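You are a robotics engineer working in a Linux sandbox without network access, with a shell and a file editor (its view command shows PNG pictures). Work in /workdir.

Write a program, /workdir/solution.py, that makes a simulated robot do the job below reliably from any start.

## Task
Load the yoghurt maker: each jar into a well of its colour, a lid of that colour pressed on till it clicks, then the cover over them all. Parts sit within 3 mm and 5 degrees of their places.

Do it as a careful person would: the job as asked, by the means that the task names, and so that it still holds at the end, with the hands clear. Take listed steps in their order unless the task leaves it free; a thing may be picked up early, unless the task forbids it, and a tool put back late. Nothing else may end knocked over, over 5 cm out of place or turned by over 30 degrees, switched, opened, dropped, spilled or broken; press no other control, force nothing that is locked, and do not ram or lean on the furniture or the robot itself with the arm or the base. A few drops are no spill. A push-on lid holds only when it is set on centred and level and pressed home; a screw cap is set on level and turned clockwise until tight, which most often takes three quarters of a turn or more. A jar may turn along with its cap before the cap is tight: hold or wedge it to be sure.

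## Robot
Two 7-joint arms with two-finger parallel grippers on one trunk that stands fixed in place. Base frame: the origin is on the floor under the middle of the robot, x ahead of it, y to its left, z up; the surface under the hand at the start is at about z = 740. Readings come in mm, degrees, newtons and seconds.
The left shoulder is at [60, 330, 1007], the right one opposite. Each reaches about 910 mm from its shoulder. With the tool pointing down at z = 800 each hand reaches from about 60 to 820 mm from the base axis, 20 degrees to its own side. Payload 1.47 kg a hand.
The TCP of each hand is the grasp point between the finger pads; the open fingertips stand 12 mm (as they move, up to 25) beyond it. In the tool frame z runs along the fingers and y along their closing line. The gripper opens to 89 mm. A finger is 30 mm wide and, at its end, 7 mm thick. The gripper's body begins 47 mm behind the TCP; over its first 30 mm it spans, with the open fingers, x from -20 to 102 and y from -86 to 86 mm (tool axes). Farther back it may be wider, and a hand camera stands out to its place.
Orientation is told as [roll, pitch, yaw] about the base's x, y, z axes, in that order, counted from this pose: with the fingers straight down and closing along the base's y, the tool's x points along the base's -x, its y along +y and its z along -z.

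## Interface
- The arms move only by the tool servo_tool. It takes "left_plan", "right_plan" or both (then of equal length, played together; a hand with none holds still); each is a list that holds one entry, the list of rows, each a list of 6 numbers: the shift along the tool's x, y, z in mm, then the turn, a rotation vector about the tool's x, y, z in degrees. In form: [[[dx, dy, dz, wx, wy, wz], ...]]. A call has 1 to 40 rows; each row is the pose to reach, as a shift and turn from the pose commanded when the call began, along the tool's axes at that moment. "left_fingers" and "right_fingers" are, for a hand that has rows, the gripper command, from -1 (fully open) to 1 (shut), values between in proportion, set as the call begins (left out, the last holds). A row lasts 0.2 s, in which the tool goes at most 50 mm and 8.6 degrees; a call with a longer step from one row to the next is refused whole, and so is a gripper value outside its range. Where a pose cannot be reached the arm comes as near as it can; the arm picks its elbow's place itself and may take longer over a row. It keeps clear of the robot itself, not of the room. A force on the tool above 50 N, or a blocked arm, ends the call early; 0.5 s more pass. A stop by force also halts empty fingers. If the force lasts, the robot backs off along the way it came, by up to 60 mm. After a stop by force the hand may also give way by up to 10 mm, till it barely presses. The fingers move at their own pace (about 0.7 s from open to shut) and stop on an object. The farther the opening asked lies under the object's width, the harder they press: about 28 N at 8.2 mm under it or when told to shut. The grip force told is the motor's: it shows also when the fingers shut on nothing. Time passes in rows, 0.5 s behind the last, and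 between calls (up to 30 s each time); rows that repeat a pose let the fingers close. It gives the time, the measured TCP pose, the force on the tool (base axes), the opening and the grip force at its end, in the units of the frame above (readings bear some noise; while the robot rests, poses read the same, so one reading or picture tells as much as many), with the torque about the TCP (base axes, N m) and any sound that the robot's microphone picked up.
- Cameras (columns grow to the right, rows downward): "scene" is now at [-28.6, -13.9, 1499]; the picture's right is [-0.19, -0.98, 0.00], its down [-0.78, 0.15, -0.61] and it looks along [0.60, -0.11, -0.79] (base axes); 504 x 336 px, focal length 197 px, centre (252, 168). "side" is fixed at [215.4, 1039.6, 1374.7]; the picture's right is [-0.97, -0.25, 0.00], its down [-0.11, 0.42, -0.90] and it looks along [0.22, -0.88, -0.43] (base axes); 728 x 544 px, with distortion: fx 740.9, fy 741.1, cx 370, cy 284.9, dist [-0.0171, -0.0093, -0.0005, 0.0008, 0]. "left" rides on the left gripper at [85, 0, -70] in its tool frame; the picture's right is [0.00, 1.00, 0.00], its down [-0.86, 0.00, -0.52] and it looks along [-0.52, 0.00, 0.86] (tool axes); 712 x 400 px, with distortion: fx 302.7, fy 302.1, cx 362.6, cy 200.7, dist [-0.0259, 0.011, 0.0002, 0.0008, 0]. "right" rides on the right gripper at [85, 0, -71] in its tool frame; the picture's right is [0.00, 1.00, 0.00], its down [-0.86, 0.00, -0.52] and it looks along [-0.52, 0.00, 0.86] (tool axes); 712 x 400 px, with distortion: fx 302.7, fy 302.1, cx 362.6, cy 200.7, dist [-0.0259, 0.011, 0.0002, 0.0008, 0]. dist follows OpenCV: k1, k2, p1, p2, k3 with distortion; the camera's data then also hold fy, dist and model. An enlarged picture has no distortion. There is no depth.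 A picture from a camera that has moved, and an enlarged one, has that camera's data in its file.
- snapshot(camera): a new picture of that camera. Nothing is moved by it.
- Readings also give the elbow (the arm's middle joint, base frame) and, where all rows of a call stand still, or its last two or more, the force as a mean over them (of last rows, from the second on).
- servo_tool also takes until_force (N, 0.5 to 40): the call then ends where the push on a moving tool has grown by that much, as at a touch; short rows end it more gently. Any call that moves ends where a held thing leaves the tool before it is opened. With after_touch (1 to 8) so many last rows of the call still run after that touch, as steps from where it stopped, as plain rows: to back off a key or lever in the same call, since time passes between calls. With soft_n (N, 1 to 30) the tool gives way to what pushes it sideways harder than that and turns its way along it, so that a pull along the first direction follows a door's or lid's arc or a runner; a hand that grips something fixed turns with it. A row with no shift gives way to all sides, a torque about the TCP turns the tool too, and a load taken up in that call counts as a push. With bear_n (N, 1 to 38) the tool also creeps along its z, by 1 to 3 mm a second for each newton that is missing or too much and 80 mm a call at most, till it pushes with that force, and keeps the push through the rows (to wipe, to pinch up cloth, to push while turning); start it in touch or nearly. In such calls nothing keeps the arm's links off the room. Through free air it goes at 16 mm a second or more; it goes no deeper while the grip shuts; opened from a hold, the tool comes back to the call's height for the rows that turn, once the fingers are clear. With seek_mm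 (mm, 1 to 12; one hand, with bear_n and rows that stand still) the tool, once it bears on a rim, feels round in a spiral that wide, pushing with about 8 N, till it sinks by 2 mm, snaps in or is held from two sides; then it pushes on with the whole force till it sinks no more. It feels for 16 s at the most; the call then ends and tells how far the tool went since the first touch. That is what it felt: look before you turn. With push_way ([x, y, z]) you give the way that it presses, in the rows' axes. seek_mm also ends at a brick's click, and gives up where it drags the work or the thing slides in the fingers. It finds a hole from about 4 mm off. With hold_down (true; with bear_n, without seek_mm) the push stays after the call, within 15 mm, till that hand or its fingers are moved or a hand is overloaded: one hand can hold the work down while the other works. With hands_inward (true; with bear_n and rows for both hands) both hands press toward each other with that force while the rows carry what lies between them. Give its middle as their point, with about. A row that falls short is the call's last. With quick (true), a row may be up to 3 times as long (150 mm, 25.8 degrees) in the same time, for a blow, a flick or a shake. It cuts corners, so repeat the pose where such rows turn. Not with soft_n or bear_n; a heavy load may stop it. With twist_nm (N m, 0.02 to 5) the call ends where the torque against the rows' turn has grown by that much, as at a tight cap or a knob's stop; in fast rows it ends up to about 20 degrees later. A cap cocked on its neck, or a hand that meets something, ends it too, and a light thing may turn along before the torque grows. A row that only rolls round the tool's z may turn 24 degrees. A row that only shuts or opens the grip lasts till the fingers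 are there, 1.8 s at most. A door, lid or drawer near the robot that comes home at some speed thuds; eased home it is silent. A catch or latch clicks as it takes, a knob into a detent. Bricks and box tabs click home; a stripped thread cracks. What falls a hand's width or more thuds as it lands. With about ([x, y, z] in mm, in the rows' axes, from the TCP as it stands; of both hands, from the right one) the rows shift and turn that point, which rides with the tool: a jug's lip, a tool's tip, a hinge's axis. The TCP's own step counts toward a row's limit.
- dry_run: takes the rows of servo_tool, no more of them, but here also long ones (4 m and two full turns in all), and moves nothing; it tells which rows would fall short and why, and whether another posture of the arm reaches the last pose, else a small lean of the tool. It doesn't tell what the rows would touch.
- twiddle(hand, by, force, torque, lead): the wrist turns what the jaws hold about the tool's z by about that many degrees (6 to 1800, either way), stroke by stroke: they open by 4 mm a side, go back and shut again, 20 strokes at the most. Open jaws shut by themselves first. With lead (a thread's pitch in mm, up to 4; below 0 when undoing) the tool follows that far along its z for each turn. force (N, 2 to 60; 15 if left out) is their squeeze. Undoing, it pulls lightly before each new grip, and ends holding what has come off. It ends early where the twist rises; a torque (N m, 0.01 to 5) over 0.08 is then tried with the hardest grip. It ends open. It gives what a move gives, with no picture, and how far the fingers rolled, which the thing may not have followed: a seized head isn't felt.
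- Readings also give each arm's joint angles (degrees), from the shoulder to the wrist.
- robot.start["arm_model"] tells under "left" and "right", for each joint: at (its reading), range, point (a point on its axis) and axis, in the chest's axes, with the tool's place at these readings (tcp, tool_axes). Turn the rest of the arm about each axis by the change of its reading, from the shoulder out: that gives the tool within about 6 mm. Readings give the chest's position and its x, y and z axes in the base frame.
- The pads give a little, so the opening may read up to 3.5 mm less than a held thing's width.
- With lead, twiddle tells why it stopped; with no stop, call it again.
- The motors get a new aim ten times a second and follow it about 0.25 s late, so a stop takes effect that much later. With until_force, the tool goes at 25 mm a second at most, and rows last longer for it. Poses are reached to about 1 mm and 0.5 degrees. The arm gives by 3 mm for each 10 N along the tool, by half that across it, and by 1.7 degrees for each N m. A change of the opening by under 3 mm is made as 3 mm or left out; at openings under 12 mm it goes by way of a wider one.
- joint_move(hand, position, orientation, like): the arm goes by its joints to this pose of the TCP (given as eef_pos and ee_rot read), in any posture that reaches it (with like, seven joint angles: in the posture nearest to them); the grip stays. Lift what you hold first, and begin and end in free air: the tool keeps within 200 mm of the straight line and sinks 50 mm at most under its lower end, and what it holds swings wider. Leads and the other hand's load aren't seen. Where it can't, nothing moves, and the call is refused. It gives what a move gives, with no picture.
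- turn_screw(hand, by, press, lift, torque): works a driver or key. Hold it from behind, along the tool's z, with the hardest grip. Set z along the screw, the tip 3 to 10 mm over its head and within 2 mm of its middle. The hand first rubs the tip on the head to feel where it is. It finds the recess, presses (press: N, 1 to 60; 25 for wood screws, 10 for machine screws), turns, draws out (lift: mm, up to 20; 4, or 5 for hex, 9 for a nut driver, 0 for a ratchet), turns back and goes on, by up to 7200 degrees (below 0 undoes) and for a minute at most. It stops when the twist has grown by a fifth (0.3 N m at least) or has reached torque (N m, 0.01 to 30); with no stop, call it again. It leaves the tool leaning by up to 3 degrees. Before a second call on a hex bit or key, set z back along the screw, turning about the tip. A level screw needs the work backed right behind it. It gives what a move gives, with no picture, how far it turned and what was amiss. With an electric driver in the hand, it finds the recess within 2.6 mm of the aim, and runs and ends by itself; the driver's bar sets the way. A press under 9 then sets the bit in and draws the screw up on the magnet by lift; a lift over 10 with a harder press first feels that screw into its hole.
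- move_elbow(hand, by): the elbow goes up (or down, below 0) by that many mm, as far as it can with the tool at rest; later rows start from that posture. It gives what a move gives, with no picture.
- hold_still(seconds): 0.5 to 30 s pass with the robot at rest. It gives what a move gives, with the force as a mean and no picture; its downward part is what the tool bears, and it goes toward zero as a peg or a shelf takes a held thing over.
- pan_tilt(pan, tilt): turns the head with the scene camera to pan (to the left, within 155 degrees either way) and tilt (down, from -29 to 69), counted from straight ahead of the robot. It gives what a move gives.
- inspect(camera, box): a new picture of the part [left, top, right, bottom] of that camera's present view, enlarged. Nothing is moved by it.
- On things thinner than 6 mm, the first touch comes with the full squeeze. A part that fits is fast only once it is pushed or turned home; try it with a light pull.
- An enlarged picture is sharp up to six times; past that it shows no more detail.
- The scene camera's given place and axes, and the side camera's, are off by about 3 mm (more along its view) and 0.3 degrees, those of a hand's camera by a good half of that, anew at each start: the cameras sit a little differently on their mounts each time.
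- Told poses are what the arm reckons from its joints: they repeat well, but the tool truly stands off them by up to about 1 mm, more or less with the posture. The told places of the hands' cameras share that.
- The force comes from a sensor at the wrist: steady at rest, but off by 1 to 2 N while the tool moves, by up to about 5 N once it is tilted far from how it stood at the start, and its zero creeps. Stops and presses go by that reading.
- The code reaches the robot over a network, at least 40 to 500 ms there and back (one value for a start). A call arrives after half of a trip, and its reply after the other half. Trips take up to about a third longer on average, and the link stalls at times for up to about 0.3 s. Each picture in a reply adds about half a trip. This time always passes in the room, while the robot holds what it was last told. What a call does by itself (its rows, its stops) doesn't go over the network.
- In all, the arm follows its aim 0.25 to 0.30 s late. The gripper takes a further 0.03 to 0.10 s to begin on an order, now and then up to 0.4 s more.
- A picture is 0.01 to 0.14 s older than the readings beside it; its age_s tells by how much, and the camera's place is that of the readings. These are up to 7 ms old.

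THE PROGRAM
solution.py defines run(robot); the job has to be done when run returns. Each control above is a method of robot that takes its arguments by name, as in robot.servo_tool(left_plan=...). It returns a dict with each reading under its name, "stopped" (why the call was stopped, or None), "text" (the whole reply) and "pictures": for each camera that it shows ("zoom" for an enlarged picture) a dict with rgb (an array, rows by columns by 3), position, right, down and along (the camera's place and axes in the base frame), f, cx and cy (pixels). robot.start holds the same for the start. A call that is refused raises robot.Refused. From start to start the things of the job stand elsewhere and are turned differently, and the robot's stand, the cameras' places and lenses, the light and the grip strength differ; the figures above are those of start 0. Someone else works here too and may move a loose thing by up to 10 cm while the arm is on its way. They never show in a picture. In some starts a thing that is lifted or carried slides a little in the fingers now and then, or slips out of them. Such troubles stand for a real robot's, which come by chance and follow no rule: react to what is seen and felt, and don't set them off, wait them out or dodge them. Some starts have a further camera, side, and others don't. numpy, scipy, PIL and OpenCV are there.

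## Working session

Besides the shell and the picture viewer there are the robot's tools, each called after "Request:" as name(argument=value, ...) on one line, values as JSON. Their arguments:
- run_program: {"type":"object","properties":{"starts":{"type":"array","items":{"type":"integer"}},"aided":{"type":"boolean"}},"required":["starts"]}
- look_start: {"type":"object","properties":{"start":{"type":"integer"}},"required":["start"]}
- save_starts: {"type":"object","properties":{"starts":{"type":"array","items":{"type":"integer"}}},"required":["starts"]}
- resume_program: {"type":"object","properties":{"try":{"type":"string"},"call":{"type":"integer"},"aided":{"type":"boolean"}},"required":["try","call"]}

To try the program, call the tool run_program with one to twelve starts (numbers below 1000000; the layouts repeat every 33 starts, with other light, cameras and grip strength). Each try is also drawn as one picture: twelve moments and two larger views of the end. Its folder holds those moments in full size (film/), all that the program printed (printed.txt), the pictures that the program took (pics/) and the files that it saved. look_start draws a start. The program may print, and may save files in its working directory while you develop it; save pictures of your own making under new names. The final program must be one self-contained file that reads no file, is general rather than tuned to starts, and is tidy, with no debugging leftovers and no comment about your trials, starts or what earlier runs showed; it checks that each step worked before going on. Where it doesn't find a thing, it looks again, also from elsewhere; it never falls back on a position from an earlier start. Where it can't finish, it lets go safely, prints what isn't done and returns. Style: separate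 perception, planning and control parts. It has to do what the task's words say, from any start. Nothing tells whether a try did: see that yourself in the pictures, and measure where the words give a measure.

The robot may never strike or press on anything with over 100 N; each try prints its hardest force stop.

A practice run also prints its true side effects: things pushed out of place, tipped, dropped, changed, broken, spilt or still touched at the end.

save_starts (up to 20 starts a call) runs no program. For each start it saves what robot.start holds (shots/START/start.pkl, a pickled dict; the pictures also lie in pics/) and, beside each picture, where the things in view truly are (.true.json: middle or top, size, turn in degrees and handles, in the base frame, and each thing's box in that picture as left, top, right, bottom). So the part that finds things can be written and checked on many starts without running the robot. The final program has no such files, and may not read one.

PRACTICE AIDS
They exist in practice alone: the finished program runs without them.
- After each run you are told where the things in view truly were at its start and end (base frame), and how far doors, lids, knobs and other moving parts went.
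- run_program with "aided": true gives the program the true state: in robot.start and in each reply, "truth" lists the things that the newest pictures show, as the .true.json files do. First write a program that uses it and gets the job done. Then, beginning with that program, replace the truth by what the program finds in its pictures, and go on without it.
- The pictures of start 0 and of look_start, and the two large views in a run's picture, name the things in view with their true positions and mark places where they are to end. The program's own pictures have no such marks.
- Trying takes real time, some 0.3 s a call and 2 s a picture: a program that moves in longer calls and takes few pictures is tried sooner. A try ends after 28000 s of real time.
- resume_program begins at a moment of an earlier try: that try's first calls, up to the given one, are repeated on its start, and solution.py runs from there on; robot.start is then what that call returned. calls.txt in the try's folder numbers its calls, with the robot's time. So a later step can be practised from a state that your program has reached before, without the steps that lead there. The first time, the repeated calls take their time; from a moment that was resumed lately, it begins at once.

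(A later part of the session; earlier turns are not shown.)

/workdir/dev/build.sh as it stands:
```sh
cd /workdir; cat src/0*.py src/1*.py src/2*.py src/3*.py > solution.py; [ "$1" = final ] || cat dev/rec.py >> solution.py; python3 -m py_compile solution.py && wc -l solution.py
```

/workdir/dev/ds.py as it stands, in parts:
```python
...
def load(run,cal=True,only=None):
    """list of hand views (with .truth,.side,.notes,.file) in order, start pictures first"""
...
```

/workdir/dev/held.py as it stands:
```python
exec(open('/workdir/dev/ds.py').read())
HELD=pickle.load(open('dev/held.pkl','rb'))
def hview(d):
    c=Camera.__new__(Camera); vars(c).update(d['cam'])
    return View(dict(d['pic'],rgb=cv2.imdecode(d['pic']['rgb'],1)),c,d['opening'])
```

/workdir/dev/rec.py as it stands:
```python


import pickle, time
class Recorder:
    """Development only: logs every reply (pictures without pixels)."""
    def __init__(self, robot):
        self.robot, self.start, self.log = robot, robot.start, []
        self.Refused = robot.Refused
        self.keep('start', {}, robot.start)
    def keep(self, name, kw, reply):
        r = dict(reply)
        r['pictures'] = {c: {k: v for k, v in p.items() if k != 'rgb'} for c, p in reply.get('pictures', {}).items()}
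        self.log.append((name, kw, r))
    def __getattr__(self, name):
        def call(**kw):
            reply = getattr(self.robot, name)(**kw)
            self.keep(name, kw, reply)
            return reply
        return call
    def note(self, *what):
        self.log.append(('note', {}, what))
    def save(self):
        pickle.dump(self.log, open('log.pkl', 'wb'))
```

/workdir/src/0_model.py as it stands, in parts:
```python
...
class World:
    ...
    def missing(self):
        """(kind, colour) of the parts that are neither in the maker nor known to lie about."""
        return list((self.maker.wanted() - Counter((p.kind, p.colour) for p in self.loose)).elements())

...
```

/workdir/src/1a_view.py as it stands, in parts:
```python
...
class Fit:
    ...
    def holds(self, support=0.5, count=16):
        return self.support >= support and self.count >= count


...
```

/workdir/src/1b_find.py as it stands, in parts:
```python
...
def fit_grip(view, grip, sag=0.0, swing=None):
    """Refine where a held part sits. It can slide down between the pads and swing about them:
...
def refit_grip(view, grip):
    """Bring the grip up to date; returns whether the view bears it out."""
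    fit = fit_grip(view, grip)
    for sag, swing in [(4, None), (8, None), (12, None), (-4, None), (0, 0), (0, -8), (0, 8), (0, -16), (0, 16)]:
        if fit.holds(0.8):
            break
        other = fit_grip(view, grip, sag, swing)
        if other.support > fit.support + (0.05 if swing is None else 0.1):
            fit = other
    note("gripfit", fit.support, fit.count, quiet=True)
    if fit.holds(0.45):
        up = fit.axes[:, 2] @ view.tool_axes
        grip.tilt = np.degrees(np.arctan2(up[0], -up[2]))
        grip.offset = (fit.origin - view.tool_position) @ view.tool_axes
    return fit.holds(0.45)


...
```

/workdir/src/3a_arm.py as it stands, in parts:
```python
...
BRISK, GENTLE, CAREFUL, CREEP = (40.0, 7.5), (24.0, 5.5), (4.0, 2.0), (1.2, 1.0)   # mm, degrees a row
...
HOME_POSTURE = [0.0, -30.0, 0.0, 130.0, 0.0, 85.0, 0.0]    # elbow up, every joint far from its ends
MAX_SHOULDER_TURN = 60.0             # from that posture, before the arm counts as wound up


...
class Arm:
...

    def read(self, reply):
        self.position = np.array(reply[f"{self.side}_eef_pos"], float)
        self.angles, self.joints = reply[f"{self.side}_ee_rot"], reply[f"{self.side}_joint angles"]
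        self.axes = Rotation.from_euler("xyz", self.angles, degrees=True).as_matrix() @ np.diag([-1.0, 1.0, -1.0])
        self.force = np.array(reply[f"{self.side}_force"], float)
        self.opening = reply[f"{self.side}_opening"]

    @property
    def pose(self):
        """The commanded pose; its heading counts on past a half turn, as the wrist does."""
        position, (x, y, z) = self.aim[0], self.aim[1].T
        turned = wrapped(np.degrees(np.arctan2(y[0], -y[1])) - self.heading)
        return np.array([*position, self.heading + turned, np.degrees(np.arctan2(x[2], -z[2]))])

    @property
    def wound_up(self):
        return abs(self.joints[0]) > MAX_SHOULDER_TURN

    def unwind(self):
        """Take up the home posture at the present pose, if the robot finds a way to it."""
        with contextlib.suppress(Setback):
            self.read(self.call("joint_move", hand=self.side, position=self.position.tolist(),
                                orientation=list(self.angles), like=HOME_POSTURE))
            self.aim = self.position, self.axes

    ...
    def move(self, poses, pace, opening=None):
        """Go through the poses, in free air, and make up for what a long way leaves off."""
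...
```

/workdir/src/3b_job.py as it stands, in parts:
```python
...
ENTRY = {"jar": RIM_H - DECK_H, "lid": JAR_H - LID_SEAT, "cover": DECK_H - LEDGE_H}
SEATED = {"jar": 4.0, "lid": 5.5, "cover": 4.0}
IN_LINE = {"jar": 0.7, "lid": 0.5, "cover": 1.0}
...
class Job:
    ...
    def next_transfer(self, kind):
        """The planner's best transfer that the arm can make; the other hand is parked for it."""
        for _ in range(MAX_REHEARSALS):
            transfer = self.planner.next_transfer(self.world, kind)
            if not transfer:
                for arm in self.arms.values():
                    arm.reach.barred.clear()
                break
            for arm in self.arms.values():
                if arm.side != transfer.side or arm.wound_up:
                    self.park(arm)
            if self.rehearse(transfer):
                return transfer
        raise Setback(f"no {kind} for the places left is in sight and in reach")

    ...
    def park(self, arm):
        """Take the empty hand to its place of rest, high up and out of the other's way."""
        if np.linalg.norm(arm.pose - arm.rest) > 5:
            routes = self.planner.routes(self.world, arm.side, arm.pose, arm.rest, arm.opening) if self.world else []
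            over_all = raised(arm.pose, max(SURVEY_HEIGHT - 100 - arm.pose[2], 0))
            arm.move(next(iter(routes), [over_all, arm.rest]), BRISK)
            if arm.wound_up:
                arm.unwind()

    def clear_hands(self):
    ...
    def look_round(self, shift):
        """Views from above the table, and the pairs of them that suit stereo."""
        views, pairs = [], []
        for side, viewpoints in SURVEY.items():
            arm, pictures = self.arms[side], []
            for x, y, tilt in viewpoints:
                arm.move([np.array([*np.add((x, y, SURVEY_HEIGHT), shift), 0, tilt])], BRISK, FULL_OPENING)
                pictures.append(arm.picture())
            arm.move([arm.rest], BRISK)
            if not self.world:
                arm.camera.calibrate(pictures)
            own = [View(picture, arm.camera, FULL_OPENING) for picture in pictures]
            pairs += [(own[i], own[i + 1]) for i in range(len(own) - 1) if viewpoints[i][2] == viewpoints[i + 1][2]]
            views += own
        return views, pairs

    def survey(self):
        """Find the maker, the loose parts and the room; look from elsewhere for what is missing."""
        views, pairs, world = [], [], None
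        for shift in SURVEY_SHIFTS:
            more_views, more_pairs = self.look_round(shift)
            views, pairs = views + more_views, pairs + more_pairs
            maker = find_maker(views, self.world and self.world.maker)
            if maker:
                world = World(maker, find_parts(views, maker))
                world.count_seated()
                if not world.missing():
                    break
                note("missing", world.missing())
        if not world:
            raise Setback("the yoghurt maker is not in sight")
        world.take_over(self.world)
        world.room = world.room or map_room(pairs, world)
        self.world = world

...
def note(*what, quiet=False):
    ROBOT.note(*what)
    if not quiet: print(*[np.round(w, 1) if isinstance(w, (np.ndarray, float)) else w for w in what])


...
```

```bash
cd /workdir; python3 dev/t19.py 15 | grep -v slid| cut -c1-150
```

```text
(np.float64(15.0), 'same') 33 bad z 0 bad swing 0 med [-0.29 -0.3  -0.  ] sup 5/50% [0.83 0.92]
(np.float64(15.0), 'swung8') 33 bad z 0 bad swing 0 med [-0.39 -0.3   0.31] sup 5/50% [0.8  0.91]
(np.float64(20.0), 'same') 62 bad z 0 bad swing 0 med [-0.1  -0.05  0.  ] sup 5/50% [0.79 0.86]
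(np.float64(20.0), 'swung8') 62 bad z 0 bad swing 2 med [-0.57 -0.    0.52] sup 5/50% [0.76 0.84]
(np.float64(25.0), 'same') 89 bad z 0 bad swing 0 med [-0.1  -0.21  0.  ] sup 5/50% [0.76 0.86]
(np.float64(25.0), 'swung8') 89 bad z 0 bad swing 1 med [-1.27 -0.36  1.1 ] sup 5/50% [0.77 0.85]
(np.float64(30.0), 'same') 125 bad z 0 bad swing 0 med [-0.26 -0.44  0.  ] sup 5/50% [0.72 0.86]
(np.float64(30.0), 'swung8') 125 bad z 1 bad swing 8 med [-0.86 -0.54  0.75] sup 5/50% [0.72 0.82]
(np.float64(40.0), 'same') 6 bad z 0 bad swing 0 med [ 0.01 -1.18 -0.  ] sup 5/50% [0.78 0.8 ]
(np.float64(40.0), 'swung8') 6 bad z 0 bad swing 0 med [-1.36 -0.91  1.59] sup 5/50% [0.72 0.77]
```

```bash
cd /workdir; python3 - <<'EOF'
p='src/1b_find.py'; s=open(p).read()
old=s[s.index("    for sag, swing in [(4, None)"):s.index('    note("gripfit"')]
new='''    slid = [(sag, None, 0.8, 0.05) for sag in (4, 8, 12, -4)]
    swung = [(0, swing, 0.72, 0.1) for swing in (0, -8, 8, -16, 16)]
    for sag, swing, enough, gain in slid + swung:
        if not fit.holds(enough):
            other = fit_grip(view, grip, sag, swing)
            fit = other if other.support > fit.support + gain else fit
'''
open(p,'w').write(s.replace(old,new))

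p='src/3a_arm.py'; s=open(p).read()
s=s.replace("MAX_SHOULDER_TURN = 60.0             # from that posture, before the arm counts as wound up\n",
"WOUND_AT_REST, WOUND_AT_WORK = 30.0, 60.0    # turns of the shoulder at which an arm is unwound\n")
s=s.replace('''    @property
    def wound_up(self):
        return abs(self.joints[0]) > MAX_SHOULDER_TURN
''','''    @property
    def shoulder_turn(self):
        """How far the shoulder has drifted from the home posture."""
        return abs(self.joints[0] - HOME_POSTURE[0])
''')
open(p,'w').write(s)

p='src/3b_job.py'; s=open(p).read()
s=s.replace("if arm.side != transfer.side or arm.wound_up:","if arm.side != transfer.side or arm.shoulder_turn > WOUND_AT_WORK:")
s=s.replace('''            if arm.wound_up:
                arm.unwind()
''','''        if arm.shoulder_turn > WOUND_AT_REST:
            arm.unwind()
''')
s=s.replace("            arm.move([arm.rest], BRISK)\n            if not self.world:","            arm.move([arm.rest], BRISK)\n            self.park(arm)\n            if not self.world:")
s=s.replace('SEATED = {"jar": 4.0, "lid": 5.5, "cover": 4.0}','SEATED = {"jar": 4.0, "lid": 4.5, "cover": 4.0}')
open(p,'w').write(s)
EOF
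sed -n '/def park/,/def clear_hands/p;/def look_round/,/def survey/p' src/3b_job.py; cat dev/right_test.py
```

```text
    def park(self, arm):
        """Take the empty hand to its place of rest, high up and out of the other's way."""
        if np.linalg.norm(arm.pose - arm.rest) > 5:
            routes = self.planner.routes(self.world, arm.side, arm.pose, arm.rest, arm.opening) if self.world else []
            over_all = raised(arm.pose, max(SURVEY_HEIGHT - 100 - arm.pose[2], 0))
            arm.move(next(iter(routes), [over_all, arm.rest]), BRISK)
        if arm.shoulder_turn > WOUND_AT_REST:
            arm.unwind()

    def clear_hands(self):
    def look_round(self, shift):
        """Views from above the table, and the pairs of them that suit stereo."""
        views, pairs = [], []
        for side, viewpoints in SURVEY.items():
            arm, pictures = self.arms[side], []
            for x, y, tilt in viewpoints:
                arm.move([np.array([*np.add((x, y, SURVEY_HEIGHT), shift), 0, tilt])], BRISK, FULL_OPENING)
                pictures.append(arm.picture())
            arm.move([arm.rest], BRISK)
            self.park(arm)
            if not self.world:
                arm.camera.calibrate(pictures)
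            own = [View(picture, arm.camera, FULL_OPENING) for picture in pictures]
            pairs += [(own[i], own[i + 1]) for i in range(len(own) - 1) if viewpoints[i][2] == viewpoints[i + 1][2]]
            views += own
        return views, pairs

    def survey(self):
import sys
sys.path.insert(0,'/workdir/dev')
from plan_test import *
def why(w,P,p):
    fixed=w.columns(without=[p]); out=[]
    free=Room((0,0),50.,np.zeros((3,3)),740.); far=np.array([[0,0,1,0,1.]])
    for name,room,cols in(('reach',free,far),('room',w.room,far),('things',free,fixed),('both',w.room,fixed)):
        c=min(Stances(r,room,[middle_grip(p,t+lean,e) for t in HAND_TILTS],p.spot,[bearing(p.up)+turn],cols,lean=lean).costs().min() for r in P.reaches.values() for turn,lean,e in LYING_HOLDS)
        if c>=NO_WAY: return name
    return 'onward'
for n in map(int,sys.argv[2:]):
  out=[]
  for k in range(3):
    rng=np.random.default_rng([int(sys.argv[1]),n,k])
    w,P=make(n); jars=[p for p in w.loose if p.kind=='jar']; rng.shuffle(jars); gone=rng.integers(0,7)
    for p in jars[1:1+gone]: w.count_in(p,[s for s in w.maker.vacant('jar') if s.colour==p.colour][0])
    p=jars[0]; a=rng.uniform(0,360); d=level(rng.uniform(0,360)); far=rng.uniform(40,130)
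    q=None
    for s in np.arange(0,far,3):      # rolls till it meets something
        t=Part.resting('jar',p.colour,p.spot+s*d,level(a))
        ends=np.array([t.spot+e*level(a) for e in (-10,0,10)])
        ok=column_gaps(ends,w.columns(without=[p])).min()>28 and w.room.clearance(ends+26*UP).min()>28
        if ok: q=t
        elif q: break
    if not q: continue
    p.base,p.up=q.base,q.up; g=column_gaps(q.spot,np.array(w.maker.columns())).min(); out.append(f'[{p.spot[0]:.0f},{p.spot[1]:.0f} a{a:.0f} g{g:.0f}]')
    while p.lying:
        tr=P.righting(w,p)
        others=[q for q in w.loose if q.kind=='jar' and q is not p]
        if tr is None and others:
            for q in others: w.count_in(q,[s for s in w.maker.vacant('jar') if s.colour==q.colour][0])
            out.append('o'); continue
        if tr is None: out.append('STUCK:'+why(w,P,p)); break
        out.append(step(w,P,tr))
  print(n,' '.join(out),flush=True)
```

```bash
cd /workdir; python3 - <<'EOF'
p='src/3b_job.py'; s=open(p).read()
s=s.replace("            arm.move([arm.rest], BRISK)\n            self.park(arm)\n","            self.park(arm)\n")
s=s.replace('''                note("missing", world.missing())''','''                note("missing", world.missing(), quiet=len(views) > 12)''')
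open(p,'w').write(s)
EOF
sh dev/build.sh
```

```text
1815 solution.py
```

Request:
run_program(starts=[67,68,69,70,71,72,73,74,75,76,77,78], aided=true)

```text
start 67: the program ran to its end; ended at 786 s after 444 calls; force stops 0; side effects: none; picture: runs/024_start67/film.png
truly, at the start (base frame, mm): yoghurt maker middle [630.0, -90.0, 765.0], turned -90.0 degrees; blueberry yoghurt jar middle [461.0, 277.0, 772.0], turned 166.0 degrees; maple yoghurt jar middle [714.0, 90.0, 772.0], turned -75.0 degrees; strawberry yoghurt jar middle [550.0, 244.0, 772.0], turned -154.0 degrees; maple yoghurt jar middle [559.0, 73.0, 772.0], turned -2.0 degrees; blueberry yoghurt jar middle [645.0, 272.0, 772.0], turned 89.0 degrees; strawberry yoghurt jar middle [627.0, 160.0, 772.0], turned 19.0 degrees; maple yoghurt jar middle [531.0, 162.0, 772.0], turned -171.0 degrees; yoghurt maker cover middle [695.0, -384.0, 796.0], turned 33.0 degrees; blue jar lid middle [443.0, -11.0, 747.0], turned -13.0 degrees; yellow jar lid middle [470.0, -279.0, 747.0], turned 11.0 degrees; red jar lid middle [446.0, -90.0, 747.0], turned 4.0 degrees; yellow jar lid middle [414.0, 185.0, 747.0], turned 24.0 degrees; blue jar lid middle [463.0, -442.0, 747.0], turned 16.0 degrees; red jar lid middle [464.0, 74.0, 747.0], turned 178.0 degrees; yellow jar lid middle [463.0, -196.0, 747.0], turned -12.0 degrees
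truly, at the end (base frame, mm): yoghurt maker middle [630.0, -90.0, 765.0], turned -90.0 degrees; blueberry yoghurt jar middle [699.0, -58.0, 810.0], turned 132.0 degrees; maple yoghurt jar middle [584.0, -149.0, 810.0], turned -98.0 degrees; strawberry yoghurt jar middle [648.0, -17.0, 810.0], turned -175.0 degrees; maple yoghurt jar middle [584.0, -31.0, 810.0], turned -11.0 degrees; blueberry yoghurt jar middle [555.0, -90.0, 810.0], turned 30.0 degrees; strawberry yoghurt jar middle [648.0, -163.0, 810.0], turned -6.0 degrees; maple yoghurt jar middle [698.0, -122.0, 810.0], turned -164.0 degrees; yoghurt maker cover middle [631.0, -90.0, 826.0], turned 60.0 degrees; blue jar lid middle [699.0, -58.0, 839.0], turned -22.0 degrees; yellow jar lid middle [584.0, -31.0, 839.0], turned 38.0 degrees; red jar lid middle [648.0, -163.0, 839.0], turned -12.0 degrees; yellow jar lid middle [698.0, -122.0, 839.0], turned 21.0 degrees; blue jar lid middle [555.0, -90.0, 839.0], turned 108.0 degrees; red jar lid middle [648.0, -17.0, 839.0], turned 132.0 degrees; yellow jar lid middle [584.0, -149.0, 839.0], turned -2.0 degrees

start 68: the program ran to its end; ended at 876 s after 442 calls; force stops 0; side effects: none; picture: runs/024_start68/film.png
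truly, at the start (base frame, mm): yoghurt maker middle [639.0, -189.0, 765.0], turned -90.0 degrees; blueberry yoghurt jar middle [449.0, 146.0, 772.0], turned -6.0 degrees; maple yoghurt jar middle [731.0, -11.0, 772.0], turned -16.0 degrees; strawberry yoghurt jar middle [522.0, 176.0, 772.0], turned 99.0 degrees; maple yoghurt jar middle [631.0, -28.0, 772.0], turned -88.0 degrees; blueberry yoghurt jar middle [717.0, 181.0, 772.0], turned 106.0 degrees; strawberry yoghurt jar middle [641.0, 79.0, 772.0], turned 163.0 degrees; maple yoghurt jar middle [639.0, 165.0, 772.0], turned 96.0 degrees; yoghurt maker cover middle [690.0, -459.0, 796.0], turned -81.0 degrees; blue jar lid middle [440.0, -51.0, 747.0], turned 1.0 degrees; yellow jar lid middle [456.0, -404.0, 747.0], turned 103.0 degrees; red jar lid middle [449.0, -177.0, 747.0], turned -24.0 degrees; yellow jar lid middle [536.0, 82.0, 747.0], turned -152.0 degrees; blue jar lid middle [474.0, -516.0, 747.0], turned -109.0 degrees; red jar lid middle [524.0, -16.0, 747.0], turned -141.0 degrees; yellow jar lid middle [442.0, -288.0, 747.0], turned 3.0 degrees
truly, at the end (base frame, mm): yoghurt maker middle [639.0, -189.0, 765.0], turned -90.0 degrees; blueberry yoghurt jar middle [565.0, -188.0, 810.0], turned -25.0 degrees; maple yoghurt jar middle [708.0, -221.0, 810.0], turned 28.0 degrees; strawberry yoghurt jar middle [656.0, -116.0, 810.0], turned 71.0 degrees; maple yoghurt jar middle [593.0, -248.0, 810.0], turned -178.0 degrees; blueberry yoghurt jar middle [708.0, -156.0, 810.0], turned 21.0 degrees; strawberry yoghurt jar middle [657.0, -262.0, 810.0], turned 135.0 degrees; maple yoghurt jar middle [593.0, -130.0, 810.0], turned 41.0 degrees; yoghurt maker cover middle [641.0, -188.0, 826.0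], turned -55.0 degrees; blue jar lid middle [708.0, -156.0, 839.0], turned -85.0 degrees; yellow jar lid middle [593.0, -130.0, 839.0], turned 140.0 degrees; red jar lid middle [656.0, -116.0, 839.0], turned -46.0 degrees; yellow jar lid middle [593.0, -248.0, 839.0], turned 141.0 degrees; blue jar lid middle [565.0, -188.0, 839.0], turned -11.0 degrees; red jar lid middle [657.0, -262.0, 839.0], turned -168.0 degrees; yellow jar lid middle [708.0, -221.0, 839.0], turned 47.0 degrees

start 69: the program ran to its end; ended at 913 s after 491 calls; force stops 0; side effects: none; picture: runs/024_start69/film.png
truly, at the start (base frame, mm): yoghurt maker middle [573.0, -242.0, 765.0], turned -90.0 degrees; blueberry yoghurt jar middle [647.0, -61.0, 772.0], turned -132.0 degrees; maple yoghurt jar middle [517.0, 66.0, 772.0], turned 97.0 degrees; strawberry yoghurt jar middle [469.0, 171.0, 772.0], turned -60.0 degrees; maple yoghurt jar middle [382.0, 100.0, 772.0], turned 58.0 degrees; blueberry yoghurt jar middle [656.0, 123.0, 772.0], turned 52.0 degrees; strawberry yoghurt jar middle [654.0, 27.0, 772.0], turned -70.0 degrees; maple yoghurt jar middle [561.0, -18.0, 772.0], turned -76.0 degrees; yoghurt maker cover middle [643.0, -538.0, 796.0], turned 25.0 degrees; blue jar lid middle [402.0, -158.0, 747.0], turned -3.0 degrees; yellow jar lid middle [392.0, -418.0, 747.0], turned -32.0 degrees; red jar lid middle [381.0, -245.0, 747.0], turned -143.0 degrees; yellow jar lid middle [410.0, 19.0, 747.0], turned 1.0 degrees; blue jar lid middle [418.0, -553.0, 747.0], turned -52.0 degrees; red jar lid middle [452.0, -60.0, 747.0], turned 4.0 degrees; yellow jar lid middle [412.0, -325.0, 747.0], turned 0.0 degrees
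truly, at the end (base frame, mm): yoghurt maker middle [573.0, -242.0, 765.0], turned -90.0 degrees; blueberry yoghurt jar middle [642.0, -210.0, 810.0], turned -96.0 degrees; maple yoghurt jar middle [527.0, -183.0, 810.0], turned 84.0 degrees; strawberry yoghurt jar middle [591.0, -169.0, 810.0], turned -114.0 degrees; maple yoghurt jar middle [527.0, -301.0, 810.0], turned -28.0 degrees; blueberry yoghurt jar middle [499.0, -242.0, 810.0], turned 21.0 degrees; strawberry yoghurt jar middle [590.0, -315.0, 810.0], turned -99.0 degrees; maple yoghurt jar middle [642.0, -274.0, 810.0], turned -102.0 degrees; yoghurt maker cover middle [574.0, -242.0, 826.0], turned 54.0 degrees; blue jar lid middle [499.0, -242.0, 839.0], turned -19.0 degrees; yellow jar lid middle [527.0, -183.0, 839.0], turned 11.0 degrees; red jar lid middle [590.0, -315.0, 839.0], turned -171.0 degrees; yellow jar lid middle [527.0, -301.0, 839.0], turned -70.0 degrees; blue jar lid middle [642.0, -210.0, 839.0], turned -69.0 degrees; red jar lid middle [591.0, -169.0, 839.0], turned -29.0 degrees; yellow jar lid middle [642.0, -274.0, 839.0], turned 64.0 degrees
Setback: the fingers did not close on the blue jar

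start 70: the program ran to its end; ended at 937 s after 449 calls; force stops 0; side effects: none; picture: runs/024_start70/film.png
truly, at the start (base frame, mm): yoghurt maker middle [580.0, -90.0, 765.0], turned -90.0 degrees; blueberry yoghurt jar middle [609.0, 83.0, 772.0], turned 29.0 degrees; maple yoghurt jar middle [573.0, 189.0, 772.0], turned 63.0 degrees; strawberry yoghurt jar middle [381.0, 170.0, 772.0], turned -47.0 degrees; maple yoghurt jar middle [509.0, 94.0, 772.0], turned 101.0 degrees; blueberry yoghurt jar middle [551.0, 269.0, 772.0], turned 90.0 degrees; strawberry yoghurt jar middle [667.0, 186.0, 772.0], turned -56.0 degrees; maple yoghurt jar middle [475.0, 205.0, 772.0], turned 84.0 degrees; yoghurt maker cover middle [676.0, -407.0, 796.0], turned -75.0 degrees; blue jar lid middle [409.0, -13.0, 747.0], turned -3.0 degrees; yellow jar lid middle [433.0, -275.0, 747.0], turned 62.0 degrees; red jar lid middle [412.0, -90.0, 747.0], turned 0.0 degrees; yellow jar lid middle [410.0, 296.0, 747.0], turned 41.0 degrees; blue jar lid middle [432.0, -394.0, 747.0], turned -161.0 degrees; red jar lid middle [408.0, 79.0, 747.0], turned 32.0 degrees; yellow jar lid middle [402.0, -186.0, 747.0], turned -1.0 degrees
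truly, at the end (base frame, mm): yoghurt maker middle [580.0, -90.0, 765.0], turned -90.0 degrees; blueberry yoghurt jar middle [648.0, -57.0, 810.0], turned 52.0 degrees; maple yoghurt jar middle [534.0, -150.0, 810.0], turned 33.0 degrees; strawberry yoghurt jar middle [598.0, -163.0, 810.0], turned -87.0 degrees; maple yoghurt jar middle [648.0, -122.0, 810.0], turned 77.0 degrees; blueberry yoghurt jar middle [506.0, -90.0, 810.0], turned 53.0 degrees; strawberry yoghurt jar middle [598.0, -18.0, 810.0], turned -77.0 degrees; maple yoghurt jar middle [534.0, -31.0, 810.0], turned 65.0 degrees; yoghurt maker cover middle [581.0, -90.0, 826.0], turned -43.0 degrees; blue jar lid middle [648.0, -57.0, 839.0], turned -12.0 degrees; yellow jar lid middle [648.0, -122.0, 839.0], turned 103.0 degrees; red jar lid middle [598.0, -163.0, 839.0], turned -17.0 degrees; yellow jar lid middle [534.0, -150.0, 839.0], turned 2.0 degrees; blue jar lid middle [506.0, -90.0, 839.0], turned -79.0 degrees; red jar lid middle [598.0, -18.0, 839.0], turned 38.0 degrees; yellow jar lid middle [534.0, -31.0, 839.0], turned 33.0 degrees
seat red lid of well 5 True 8.2 0.0 [0.3 0.4 0.5]

start 71: the program ran to its end; ended at 987 s after 557 calls; force stops 0; side effects: none; picture: runs/024_start71/film.png
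truly, at the start (base frame, mm): yoghurt maker middle [730.0, -190.0, 765.0], turned -90.0 degrees; blueberry yoghurt jar middle [636.0, -19.0, 772.0], turned 15.0 degrees; maple yoghurt jar middle [742.0, -12.0, 772.0], turned 16.0 degrees; strawberry yoghurt jar middle [609.0, 212.0, 772.0], turned -84.0 degrees; maple yoghurt jar middle [684.0, 172.0, 772.0], turned 170.0 degrees; blueberry yoghurt jar middle [789.0, 176.0, 772.0], turned 89.0 degrees; strawberry yoghurt jar middle [827.0, 16.0, 772.0], turned 80.0 degrees; maple yoghurt jar middle [652.0, 79.0, 772.0], turned -111.0 degrees; yoghurt maker cover middle [736.0, -489.0, 796.0], turned -169.0 degrees; blue jar lid middle [549.0, -117.0, 747.0], turned -11.0 degrees; yellow jar lid middle [547.0, -375.0, 747.0], turned 39.0 degrees; red jar lid middle [539.0, -197.0, 747.0], turned -86.0 degrees; yellow jar lid middle [558.0, 109.0, 747.0], turned -127.0 degrees; blue jar lid middle [549.0, -476.0, 747.0], turned 14.0 degrees; red jar lid middle [550.0, -5.0, 747.0], turned 83.0 degrees; yellow jar lid middle [548.0, -276.0, 747.0], turned 5.0 degrees
truly, at the end (base frame, mm): yoghurt maker middle [730.0, -190.0, 765.0], turned -90.0 degrees; blueberry yoghurt jar middle [798.0, -157.0, 810.0], turned -1.0 degrees; maple yoghurt jar middle [684.0, -248.0, 810.0], turned -2.0 degrees; strawberry yoghurt jar middle [748.0, -263.0, 810.0], turned -118.0 degrees; maple yoghurt jar middle [798.0, -222.0, 810.0], turned 169.0 degrees; blueberry yoghurt jar middle [655.0, -190.0, 810.0], turned 10.0 degrees; strawberry yoghurt jar middle [748.0, -117.0, 810.0], turned 146.0 degrees; maple yoghurt jar middle [684.0, -131.0, 810.0], turned -108.0 degrees; yoghurt maker cover middle [731.0, -189.0, 826.0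], turned -143.0 degrees; blue jar lid middle [655.0, -190.0, 839.0], turned 40.0 degrees; yellow jar lid middle [684.0, -131.0, 839.0], turned 67.0 degrees; red jar lid middle [748.0, -263.0, 839.0], turned -120.0 degrees; yellow jar lid middle [684.0, -248.0, 839.0], turned 163.0 degrees; blue jar lid middle [798.0, -157.0, 839.0], turned -21.0 degrees; red jar lid middle [748.0, -117.0, 839.0], turned 53.0 degrees; yellow jar lid middle [798.0, -222.0, 839.0], turned 67.0 degrees
Setback: the red jar slipped out of the fingers
transfer left red jar [818.1  83.4 740.4] 30.0 7.4 -45 None 30.0 0
grip False [-0. 32. 11.] 30.0
grip False [-0. 32. 11.] 30.0
barred left red jar True [624.  197.7 784.8 -45.  -25. ]
barred left red jar True [624.9 198.9 784.8 -30.  -25. ]
barred left red jar True [625.7 201.7 784.8  -0.  -25. ]
transfer left red jar [620.1 201.7 740.7] -25.0 -60.0 -90 None 60.0 0
Setback: the red jar is no longer where it was
transfer left red jar [640.  213.4 739.9] -25.0 -59.4 -90 None -15.0 0

start 72: the program ran to its end; ended at 822 s after 444 calls; force stops 0; side effects: none; picture: runs/024_start72/film.png
truly, at the start (base frame, mm): yoghurt maker middle [680.0, -90.0, 765.0], turned -90.0 degrees; blueberry yoghurt jar middle [667.0, 82.0, 772.0], turned 39.0 degrees; maple yoghurt jar middle [796.0, 87.0, 772.0], turned -93.0 degrees; strawberry yoghurt jar middle [692.0, 266.0, 772.0], turned -89.0 degrees; maple yoghurt jar middle [502.0, 251.0, 772.0], turned -17.0 degrees; blueberry yoghurt jar middle [779.0, 228.0, 772.0], turned -124.0 degrees; strawberry yoghurt jar middle [684.0, 163.0, 772.0], turned 94.0 degrees; maple yoghurt jar middle [597.0, 203.0, 772.0], turned -115.0 degrees; yoghurt maker cover middle [755.0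, -383.0, 796.0], turned -64.0 degrees; blue jar lid middle [503.0, 0.0, 747.0], turned 2.0 degrees; yellow jar lid middle [534.0, -260.0, 747.0], turned 93.0 degrees; red jar lid middle [496.0, -78.0, 747.0], turned -2.0 degrees; yellow jar lid middle [517.0, 163.0, 747.0], turned -4.0 degrees; blue jar lid middle [480.0, -355.0, 747.0], turned 9.0 degrees; red jar lid middle [513.0, 83.0, 747.0], turned -6.0 degrees; yellow jar lid middle [501.0, -180.0, 747.0], turned 8.0 degrees
truly, at the end (base frame, mm): yoghurt maker middle [680.0, -90.0, 765.0], turned -90.0 degrees; blueberry yoghurt jar middle [748.0, -58.0, 810.0], turned 27.0 degrees; maple yoghurt jar middle [634.0, -149.0, 810.0], turned -120.0 degrees; strawberry yoghurt jar middle [697.0, -17.0, 810.0], turned -137.0 degrees; maple yoghurt jar middle [748.0, -122.0, 810.0], turned -14.0 degrees; blueberry yoghurt jar middle [606.0, -90.0, 810.0], turned 151.0 degrees; strawberry yoghurt jar middle [696.0, -163.0, 810.0], turned 70.0 degrees; maple yoghurt jar middle [633.0, -32.0, 810.0], turned -124.0 degrees; yoghurt maker cover middle [680.0, -89.0, 826.0], turned -39.0 degrees; blue jar lid middle [748.0, -58.0, 839.0], turned -6.0 degrees; yellow jar lid middle [633.0, -32.0, 839.0], turned 112.0 degrees; red jar lid middle [697.0, -17.0, 839.0], turned -36.0 degrees; yellow jar lid middle [634.0, -149.0, 839.0], turned -78.0 degrees; blue jar lid middle [606.0, -90.0, 839.0], turned 87.0 degrees; red jar lid middle [696.0, -163.0, 839.0], turned -34.0 degrees; yellow jar lid middle [748.0, -122.0, 839.0], turned 46.0 degrees

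start 73: the program ran to its end; ended at 954 s after 494 calls; force stops 0; side effects: none; picture: runs/024_start73/film.png
truly, at the start (base frame, mm): yoghurt maker middle [685.0, -208.0, 765.0], turned -89.0 degrees; blueberry yoghurt jar middle [682.0, 124.0, 772.0], turned -178.0 degrees; maple yoghurt jar middle [770.0, -10.0, 772.0], turned -90.0 degrees; strawberry yoghurt jar middle [500.0, 72.0, 772.0], turned 147.0 degrees; maple yoghurt jar middle [614.0, -37.0, 772.0], turned 100.0 degrees; blueberry yoghurt jar middle [769.0, 195.0, 772.0], turned -30.0 degrees; strawberry yoghurt jar middle [758.0, 96.0, 772.0], turned -85.0 degrees; maple yoghurt jar middle [543.0, 192.0, 772.0], turned 144.0 degrees; yoghurt maker cover middle [690.0, -466.0, 796.0], turned -90.0 degrees; blue jar lid middle [507.0, -131.0, 747.0], turned 53.0 degrees; yellow jar lid middle [523.0, -386.0, 747.0], turned -14.0 degrees; red jar lid middle [692.0, -23.0, 747.0], turned 170.0 degrees; yellow jar lid middle [591.0, 74.0, 747.0], turned -36.0 degrees; blue jar lid middle [516.0, -542.0, 747.0], turned 163.0 degrees; red jar lid middle [498.0, -34.0, 747.0], turned 2.0 degrees; yellow jar lid middle [515.0, -234.0, 747.0], turned 8.0 degrees
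truly, at the end (base frame, mm): yoghurt maker middle [686.0, -208.0, 765.0], turned -89.0 degrees; blueberry yoghurt jar middle [753.0, -173.0, 810.0], turned 158.0 degrees; maple yoghurt jar middle [641.0, -267.0, 810.0], turned -98.0 degrees; strawberry yoghurt jar middle [704.0, -280.0, 810.0], turned 109.0 degrees; maple yoghurt jar middle [639.0, -149.0, 810.0], turned 104.0 degrees; blueberry yoghurt jar middle [612.0, -208.0, 810.0], turned -37.0 degrees; strawberry yoghurt jar middle [701.0, -133.0, 810.0], turned -103.0 degrees; maple yoghurt jar middle [754.0, -239.0, 810.0], turned 154.0 degrees; yoghurt maker cover middle [686.0, -206.0, 826.0], turned -67.0 degrees; blue jar lid middle [612.0, -208.0, 839.0], turned 106.0 degrees; yellow jar lid middle [754.0, -239.0, 839.0], turned 41.0 degrees; red jar lid middle [701.0, -133.0, 839.0], turned 141.0 degrees; yellow jar lid middle [639.0, -149.0, 839.0], turned -52.0 degrees; blue jar lid middle [753.0, -173.0, 839.0], turned 137.0 degrees; red jar lid middle [704.0, -280.0, 839.0], turned -29.0 degrees; yellow jar lid middle [641.0, -267.0, 839.0], turned -63.0 degrees
Setback: the blue jar slipped out of the fingers
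transfer left blue jar [668.5 141.6 738.8] 65.0 -95.4 90 None 15.0 0
grip False [-29.    0.   26.9] 65.0
grip False [-29.    0.   26.9] 65.0

start 74: the program ran to its end; ended at 784 s after 461 calls; force stops 0; side effects: none; picture: runs/024_start74/film.png
truly, at the start (base frame, mm): yoghurt maker middle [630.0, -190.0, 765.0], turned -90.0 degrees; blueberry yoghurt jar middle [636.0, 92.0, 772.0], turned -102.0 degrees; maple yoghurt jar middle [723.0, -22.0, 772.0], turned -17.0 degrees; strawberry yoghurt jar middle [713.0, 74.0, 772.0], turned -80.0 degrees; maple yoghurt jar middle [543.0, -4.0, 772.0], turned 102.0 degrees; blueberry yoghurt jar middle [735.0, 161.0, 772.0], turned -97.0 degrees; strawberry yoghurt jar middle [523.0, 114.0, 772.0], turned -177.0 degrees; maple yoghurt jar middle [565.0, 195.0, 772.0], turned 16.0 degrees; yoghurt maker cover middle [684.0, -468.0, 796.0], turned 163.0 degrees; blue jar lid middle [416.0, -109.0, 747.0], turned 153.0 degrees; yellow jar lid middle [477.0, -415.0, 747.0], turned -92.0 degrees; red jar lid middle [455.0, -193.0, 747.0], turned -2.0 degrees; yellow jar lid middle [433.0, 107.0, 747.0], turned 48.0 degrees; blue jar lid middle [449.0, -508.0, 747.0], turned 77.0 degrees; red jar lid middle [428.0, -5.0, 747.0], turned 110.0 degrees; yellow jar lid middle [455.0, -334.0, 747.0], turned -24.0 degrees
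truly, at the end (base frame, mm): yoghurt maker middle [630.0, -190.0, 765.0], turned -90.0 degrees; blueberry yoghurt jar middle [699.0, -158.0, 810.0], turned -123.0 degrees; maple yoghurt jar middle [584.0, -248.0, 810.0], turned -33.0 degrees; strawberry yoghurt jar middle [648.0, -117.0, 810.0], turned -95.0 degrees; maple yoghurt jar middle [699.0, -222.0, 810.0], turned 122.0 degrees; blueberry yoghurt jar middle [555.0, -191.0, 810.0], turned -174.0 degrees; strawberry yoghurt jar middle [648.0, -263.0, 810.0], turned 146.0 degrees; maple yoghurt jar middle [584.0, -131.0, 810.0], turned -10.0 degrees; yoghurt maker cover middle [631.0, -190.0, 826.0], turned -171.0 degrees; blue jar lid middle [555.0, -191.0, 839.0], turned 134.0 degrees; yellow jar lid middle [584.0, -131.0, 839.0], turned -78.0 degrees; red jar lid middle [648.0, -117.0, 839.0], turned -42.0 degrees; yellow jar lid middle [699.0, -222.0, 839.0], turned 48.0 degrees; blue jar lid middle [699.0, -158.0, 839.0], turned 46.0 degrees; red jar lid middle [648.0, -263.0, 839.0], turned 75.0 degrees; yellow jar lid middle [584.0, -248.0, 839.0], turned -39.0 degrees

start 75: the program ran to its end; ended at 818 s after 457 calls; force stops 0; side effects: none; picture: runs/024_start75/film.png
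truly, at the start (base frame, mm): yoghurt maker middle [680.0, -140.0, 765.0], turned -90.0 degrees; blueberry yoghurt jar middle [683.0, 219.0, 772.0], turned -47.0 degrees; maple yoghurt jar middle [780.0, 33.0, 772.0], turned -59.0 degrees; strawberry yoghurt jar middle [512.0, 208.0, 772.0], turned -172.0 degrees; maple yoghurt jar middle [663.0, 32.0, 772.0], turned 122.0 degrees; blueberry yoghurt jar middle [796.0, 211.0, 772.0], turned -106.0 degrees; strawberry yoghurt jar middle [737.0, 127.0, 772.0], turned -78.0 degrees; maple yoghurt jar middle [589.0, 135.0, 772.0], turned -103.0 degrees; yoghurt maker cover middle [724.0, -432.0, 796.0], turned -112.0 degrees; blue jar lid middle [509.0, -52.0, 747.0], turned 2.0 degrees; yellow jar lid middle [496.0, -305.0, 747.0], turned -166.0 degrees; red jar lid middle [510.0, -137.0, 747.0], turned -8.0 degrees; yellow jar lid middle [492.0, 117.0, 747.0], turned -5.0 degrees; blue jar lid middle [497.0, -413.0, 747.0], turned -14.0 degrees; red jar lid middle [533.0, 26.0, 747.0], turned 5.0 degrees; yellow jar lid middle [505.0, -226.0, 747.0], turned 6.0 degrees
truly, at the end (base frame, mm): yoghurt maker middle [680.0, -140.0, 765.0], turned -90.0 degrees; blueberry yoghurt jar middle [606.0, -140.0, 810.0], turned -97.0 degrees; maple yoghurt jar middle [634.0, -199.0, 810.0], turned -79.0 degrees; strawberry yoghurt jar middle [698.0, -213.0, 810.0], turned 148.0 degrees; maple yoghurt jar middle [748.0, -172.0, 810.0], turned 148.0 degrees; blueberry yoghurt jar middle [748.0, -107.0, 810.0], turned -159.0 degrees; strawberry yoghurt jar middle [697.0, -67.0, 810.0], turned -93.0 degrees; maple yoghurt jar middle [634.0, -81.0, 810.0], turned -111.0 degrees; yoghurt maker cover middle [681.0, -140.0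, 826.0], turned -86.0 degrees; blue jar lid middle [748.0, -107.0, 839.0], turned -72.0 degrees; yellow jar lid middle [634.0, -199.0, 839.0], turned 164.0 degrees; red jar lid middle [697.0, -67.0, 839.0], turned -39.0 degrees; yellow jar lid middle [634.0, -81.0, 839.0], turned -28.0 degrees; blue jar lid middle [606.0, -140.0, 839.0], turned 70.0 degrees; red jar lid middle [698.0, -213.0, 839.0], turned -22.0 degrees; yellow jar lid middle [748.0, -172.0, 839.0], turned 25.0 degrees

start 76: the program ran to its end; ended at 898 s after 513 calls; force stops 0; side effects: none; picture: runs/024_start76/film.png
truly, at the start (base frame, mm): yoghurt maker middle [620.0, -188.0, 765.0], turned -90.0 degrees; blueberry yoghurt jar middle [461.0, 193.0, 772.0], turned -80.0 degrees; maple yoghurt jar middle [712.0, -4.0, 772.0], turned -93.0 degrees; strawberry yoghurt jar middle [543.0, 168.0, 772.0], turned -147.0 degrees; maple yoghurt jar middle [526.0, -16.0, 772.0], turned -137.0 degrees; blueberry yoghurt jar middle [670.0, 164.0, 772.0], turned -12.0 degrees; strawberry yoghurt jar middle [642.0, 85.0, 772.0], turned -177.0 degrees; maple yoghurt jar middle [560.0, 77.0, 772.0], turned -96.0 degrees; yoghurt maker cover middle [708.0, -469.0, 796.0], turned 171.0 degrees; blue jar lid middle [440.0, -118.0, 747.0], turned 43.0 degrees; yellow jar lid middle [508.0, -427.0, 747.0], turned -88.0 degrees; red jar lid middle [628.0, -21.0, 747.0], turned 88.0 degrees; yellow jar lid middle [478.0, 68.0, 747.0], turned 0.0 degrees; blue jar lid middle [503.0, -534.0, 747.0], turned 66.0 degrees; red jar lid middle [430.0, -27.0, 747.0], turned -7.0 degrees; yellow jar lid middle [447.0, -262.0, 747.0], turned -139.0 degrees
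truly, at the end (base frame, mm): yoghurt maker middle [620.0, -188.0, 765.0], turned -90.0 degrees; blueberry yoghurt jar middle [689.0, -155.0, 810.0], turned -78.0 degrees; maple yoghurt jar middle [689.0, -221.0, 810.0], turned -99.0 degrees; strawberry yoghurt jar middle [638.0, -262.0, 810.0], turned 178.0 degrees; maple yoghurt jar middle [575.0, -130.0, 810.0], turned -157.0 degrees; blueberry yoghurt jar middle [546.0, -189.0, 810.0], turned -88.0 degrees; strawberry yoghurt jar middle [638.0, -115.0, 810.0], turned 141.0 degrees; maple yoghurt jar middle [574.0, -247.0, 810.0], turned -126.0 degrees; yoghurt maker cover middle [621.0, -188.0, 826.0], turned -158.0 degrees; blue jar lid middle [546.0, -189.0, 839.0], turned 20.0 degrees; yellow jar lid middle [574.0, -247.0, 839.0], turned -96.0 degrees; red jar lid middle [638.0, -115.0, 839.0], turned 34.0 degrees; yellow jar lid middle [689.0, -221.0, 839.0], turned 6.0 degrees; blue jar lid middle [689.0, -155.0, 839.0], turned 39.0 degrees; red jar lid middle [638.0, -262.0, 839.0], turned -39.0 degrees; yellow jar lid middle [575.0, -130.0, 839.0], turned -94.0 degrees
Setback: the yellow jar is no longer where it was
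Setback: the yellow jar slipped out of the fingers

start 77: the program ran to its end; ended at 794 s after 445 calls; force stops 0; side effects: none; picture: runs/024_start77/film.png
truly, at the start (base frame, mm): yoghurt maker middle [630.0, -240.0, 765.0], turned -90.0 degrees; blueberry yoghurt jar middle [637.0, 34.0, 772.0], turned -103.0 degrees; maple yoghurt jar middle [646.0, 139.0, 772.0], turned -80.0 degrees; strawberry yoghurt jar middle [563.0, 118.0, 772.0], turned -124.0 degrees; maple yoghurt jar middle [576.0, -56.0, 772.0], turned 104.0 degrees; blueberry yoghurt jar middle [735.0, 94.0, 772.0], turned -102.0 degrees; strawberry yoghurt jar middle [735.0, -42.0, 772.0], turned -76.0 degrees; maple yoghurt jar middle [550.0, 25.0, 772.0], turned -107.0 degrees; yoghurt maker cover middle [743.0, -512.0, 796.0], turned -178.0 degrees; blue jar lid middle [452.0, -161.0, 747.0], turned 104.0 degrees; yellow jar lid middle [535.0, -532.0, 747.0], turned -72.0 degrees; red jar lid middle [462.0, -240.0, 747.0], turned 0.0 degrees; yellow jar lid middle [470.0, 84.0, 747.0], turned 89.0 degrees; blue jar lid middle [452.0, -549.0, 747.0], turned -100.0 degrees; red jar lid middle [479.0, -77.0, 747.0], turned -1.0 degrees; yellow jar lid middle [441.0, -373.0, 747.0], turned -3.0 degrees
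truly, at the end (base frame, mm): yoghurt maker middle [630.0, -240.0, 765.0], turned -90.0 degrees; blueberry yoghurt jar middle [699.0, -208.0, 810.0], turned -79.0 degrees; maple yoghurt jar middle [584.0, -299.0, 810.0], turned -100.0 degrees; strawberry yoghurt jar middle [648.0, -314.0, 810.0], turned -145.0 degrees; maple yoghurt jar middle [584.0, -181.0, 810.0], turned 108.0 degrees; blueberry yoghurt jar middle [555.0, -241.0, 810.0], turned -132.0 degrees; strawberry yoghurt jar middle [648.0, -167.0, 810.0], turned -94.0 degrees; maple yoghurt jar middle [699.0, -272.0, 810.0], turned -139.0 degrees; yoghurt maker cover middle [631.0, -240.0, 826.0], turned -154.0 degrees; blue jar lid middle [699.0, -208.0, 839.0], turned 31.0 degrees; yellow jar lid middle [699.0, -272.0, 839.0], turned 7.0 degrees; red jar lid middle [648.0, -167.0, 839.0], turned -43.0 degrees; yellow jar lid middle [584.0, -181.0, 839.0], turned 69.0 degrees; blue jar lid middle [555.0, -241.0, 839.0], turned 5.0 degrees; red jar lid middle [648.0, -314.0, 839.0], turned -31.0 degrees; yellow jar lid middle [584.0, -299.0, 839.0], turned -23.0 degrees

start 78: the program ran to its end; ended at 756 s after 444 calls; force stops 0; side effects: none; picture: runs/024_start78/film.png
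truly, at the start (base frame, mm): yoghurt maker middle [680.0, -140.0, 765.0], turned -90.0 degrees; blueberry yoghurt jar middle [696.0, 254.0, 772.0], turned -95.0 degrees; maple yoghurt jar middle [687.0, 145.0, 772.0], turned 1.0 degrees; strawberry yoghurt jar middle [616.0, 231.0, 772.0], turned -30.0 degrees; maple yoghurt jar middle [614.0, 29.0, 772.0], turned 160.0 degrees; blueberry yoghurt jar middle [773.0, 182.0, 772.0], turned -92.0 degrees; strawberry yoghurt jar middle [806.0, 21.0, 772.0], turned -178.0 degrees; maple yoghurt jar middle [601.0, 120.0, 772.0], turned -110.0 degrees; yoghurt maker cover middle [736.0, -428.0, 796.0], turned 164.0 degrees; blue jar lid middle [499.0, -42.0, 747.0], turned 23.0 degrees; yellow jar lid middle [505.0, -326.0, 747.0], turned -21.0 degrees; red jar lid middle [513.0, -140.0, 747.0], turned 9.0 degrees; yellow jar lid middle [504.0, 170.0, 747.0], turned -137.0 degrees; blue jar lid middle [508.0, -436.0, 747.0], turned 66.0 degrees; red jar lid middle [504.0, 68.0, 747.0], turned -47.0 degrees; yellow jar lid middle [495.0, -241.0, 747.0], turned -11.0 degrees
truly, at the end (base frame, mm): yoghurt maker middle [680.0, -140.0, 765.0], turned -90.0 degrees; blueberry yoghurt jar middle [747.0, -107.0, 810.0], turned -155.0 degrees; maple yoghurt jar middle [634.0, -82.0, 810.0], turned -65.0 degrees; strawberry yoghurt jar middle [698.0, -213.0, 810.0], turned -65.0 degrees; maple yoghurt jar middle [634.0, -198.0, 810.0], turned 139.0 degrees; blueberry yoghurt jar middle [606.0, -140.0, 810.0], turned -121.0 degrees; strawberry yoghurt jar middle [697.0, -67.0, 810.0], turned -152.0 degrees; maple yoghurt jar middle [749.0, -172.0, 810.0], turned -91.0 degrees; yoghurt maker cover middle [681.0, -139.0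, 826.0], turned -171.0 degrees; blue jar lid middle [747.0, -107.0, 839.0], turned -53.0 degrees; yellow jar lid middle [749.0, -172.0, 839.0], turned 31.0 degrees; red jar lid middle [697.0, -67.0, 839.0], turned -22.0 degrees; yellow jar lid middle [634.0, -82.0, 839.0], turned -165.0 degrees; blue jar lid middle [606.0, -140.0, 839.0], turned 154.0 degrees; red jar lid middle [698.0, -213.0, 839.0], turned -74.0 degrees; yellow jar lid middle [634.0, -198.0, 839.0], turned -47.0 degrees
```

```bash
cd /workdir; python3 dev/lg.py runs/024_start69 > dev/l69.txt; n=$(grep -n "did not close" dev/l69.txt | head -1 | cut -d: -f1); sed -n "$((n-14)),$((n+1))p" dev/l69.txt | grep -v "^[0-9]* dry" | cut -c1-190; python3 - <<'EOF'
import pickle
L=pickle.load(open('/workdir/runs/024_start69/log.pkl','rb'))
i=[k for k,l in enumerate(L) if l[0]=='note' and 'did not close' in str(l[2][0])][0]
for l in L[i-12:i+2]:
    if l[0]!='note' and l[2].get('truth'): print(l[0],l[2].get('time_s'),[t['centre'] for t in l[2]['truth'] if 'blueberry' in t['name']])
EOF
```

```text
   note part yellow jar 0.78 57 [0.9 0.5 0. ]
   note confirm True [0.9 0.5 0. ]
   note transfer right blue jar [645.7 -60.9 739. ] 0.0 24.68 0 blue jar of well 0 56.75 0.0
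79 servo r 3 {} t 160.1 [ 639.9 -275.5  881.1] [  -0.2    0.1 -174.6] F [-0.6 -0.2 -0.7] o 60.1 g 0.0 
80 servo r 12 {'right_fingers': -0.46} t 163.4 [645.7 -61.2 841.7] [  -0.3   -0.1 -155.2] F [-0.6 -0.2 -0.6] o 64.8 g 0.0 
81 snapshot right 103_right.png
   note part blue jar 0.91 84 [-0.1  0.2  0.1]
82 servo r 4 {} t 165.5 [646.  -61.3 837.1] [  -0.3   -0.1 -155.2] F [-0.2 -0.2 -0.3] o 64.8 g 0.0 
83 servo r 14 {'until_force': 6.0} t 169.2 [646.2 -61.8 791.1] [  -0.3   -0.1 -155.2] F [-0.4  0.1 -0.6] o 64.8 g 0.1 
84 servo r 4 {'right_fingers': 1.0} t 171.2 [646.6 -61.2 790.2] [  -0.5    0.2 -155.6] F [-0.4  0.3 -0.5] o 0.0 g 21.6 
85 servo r 4 {'right_fingers': -0.46} t 173.5 [646.6 -61.2 790.2] [  -0.5    0.2 -155.6] F [-0.4  0.  -0.3] o 65.2 g 0.0 
   note Setback: the fingers did not close on the blue jar
86 servo r 19 {} t 178.2 [ 358.9 -422.5 1074. ] [ -0.5   0.1 179.8] F [-0.3  0.1 -0.6] o 65.2 g 0.1 
dry_run None [[647.0, -61.0, 772.0], [656.0, 123.0, 772.0]]
dry_run None [[647.0, -61.0, 772.0], [656.0, 123.0, 772.0]]
dry_run None [[647.0, -61.0, 772.0], [656.0, 123.0, 772.0]]
servo_tool 160.1 [[647.0, -61.0, 772.0], [656.0, 123.0, 772.0]]
servo_tool 163.4 [[647.0, -61.0, 772.0], [656.0, 123.0, 772.0]]
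snapshot None [[647.0, -61.0, 772.0], [656.0, 123.0, 772.0]]
servo_tool 165.5 [[647.0, -61.0, 772.0], [656.0, 123.0, 772.0]]
servo_tool 169.2 [[693.0, -31.0, 772.0], [656.0, 123.0, 772.0]]
servo_tool 171.2 [[693.0, -31.0, 772.0], [656.0, 123.0, 772.0]]
servo_tool 173.5 [[693.0, -31.0, 772.0], [656.0, 123.0, 772.0]]
servo_tool 178.2 [[693.0, -31.0, 772.0], [656.0, 123.0, 772.0]]
```

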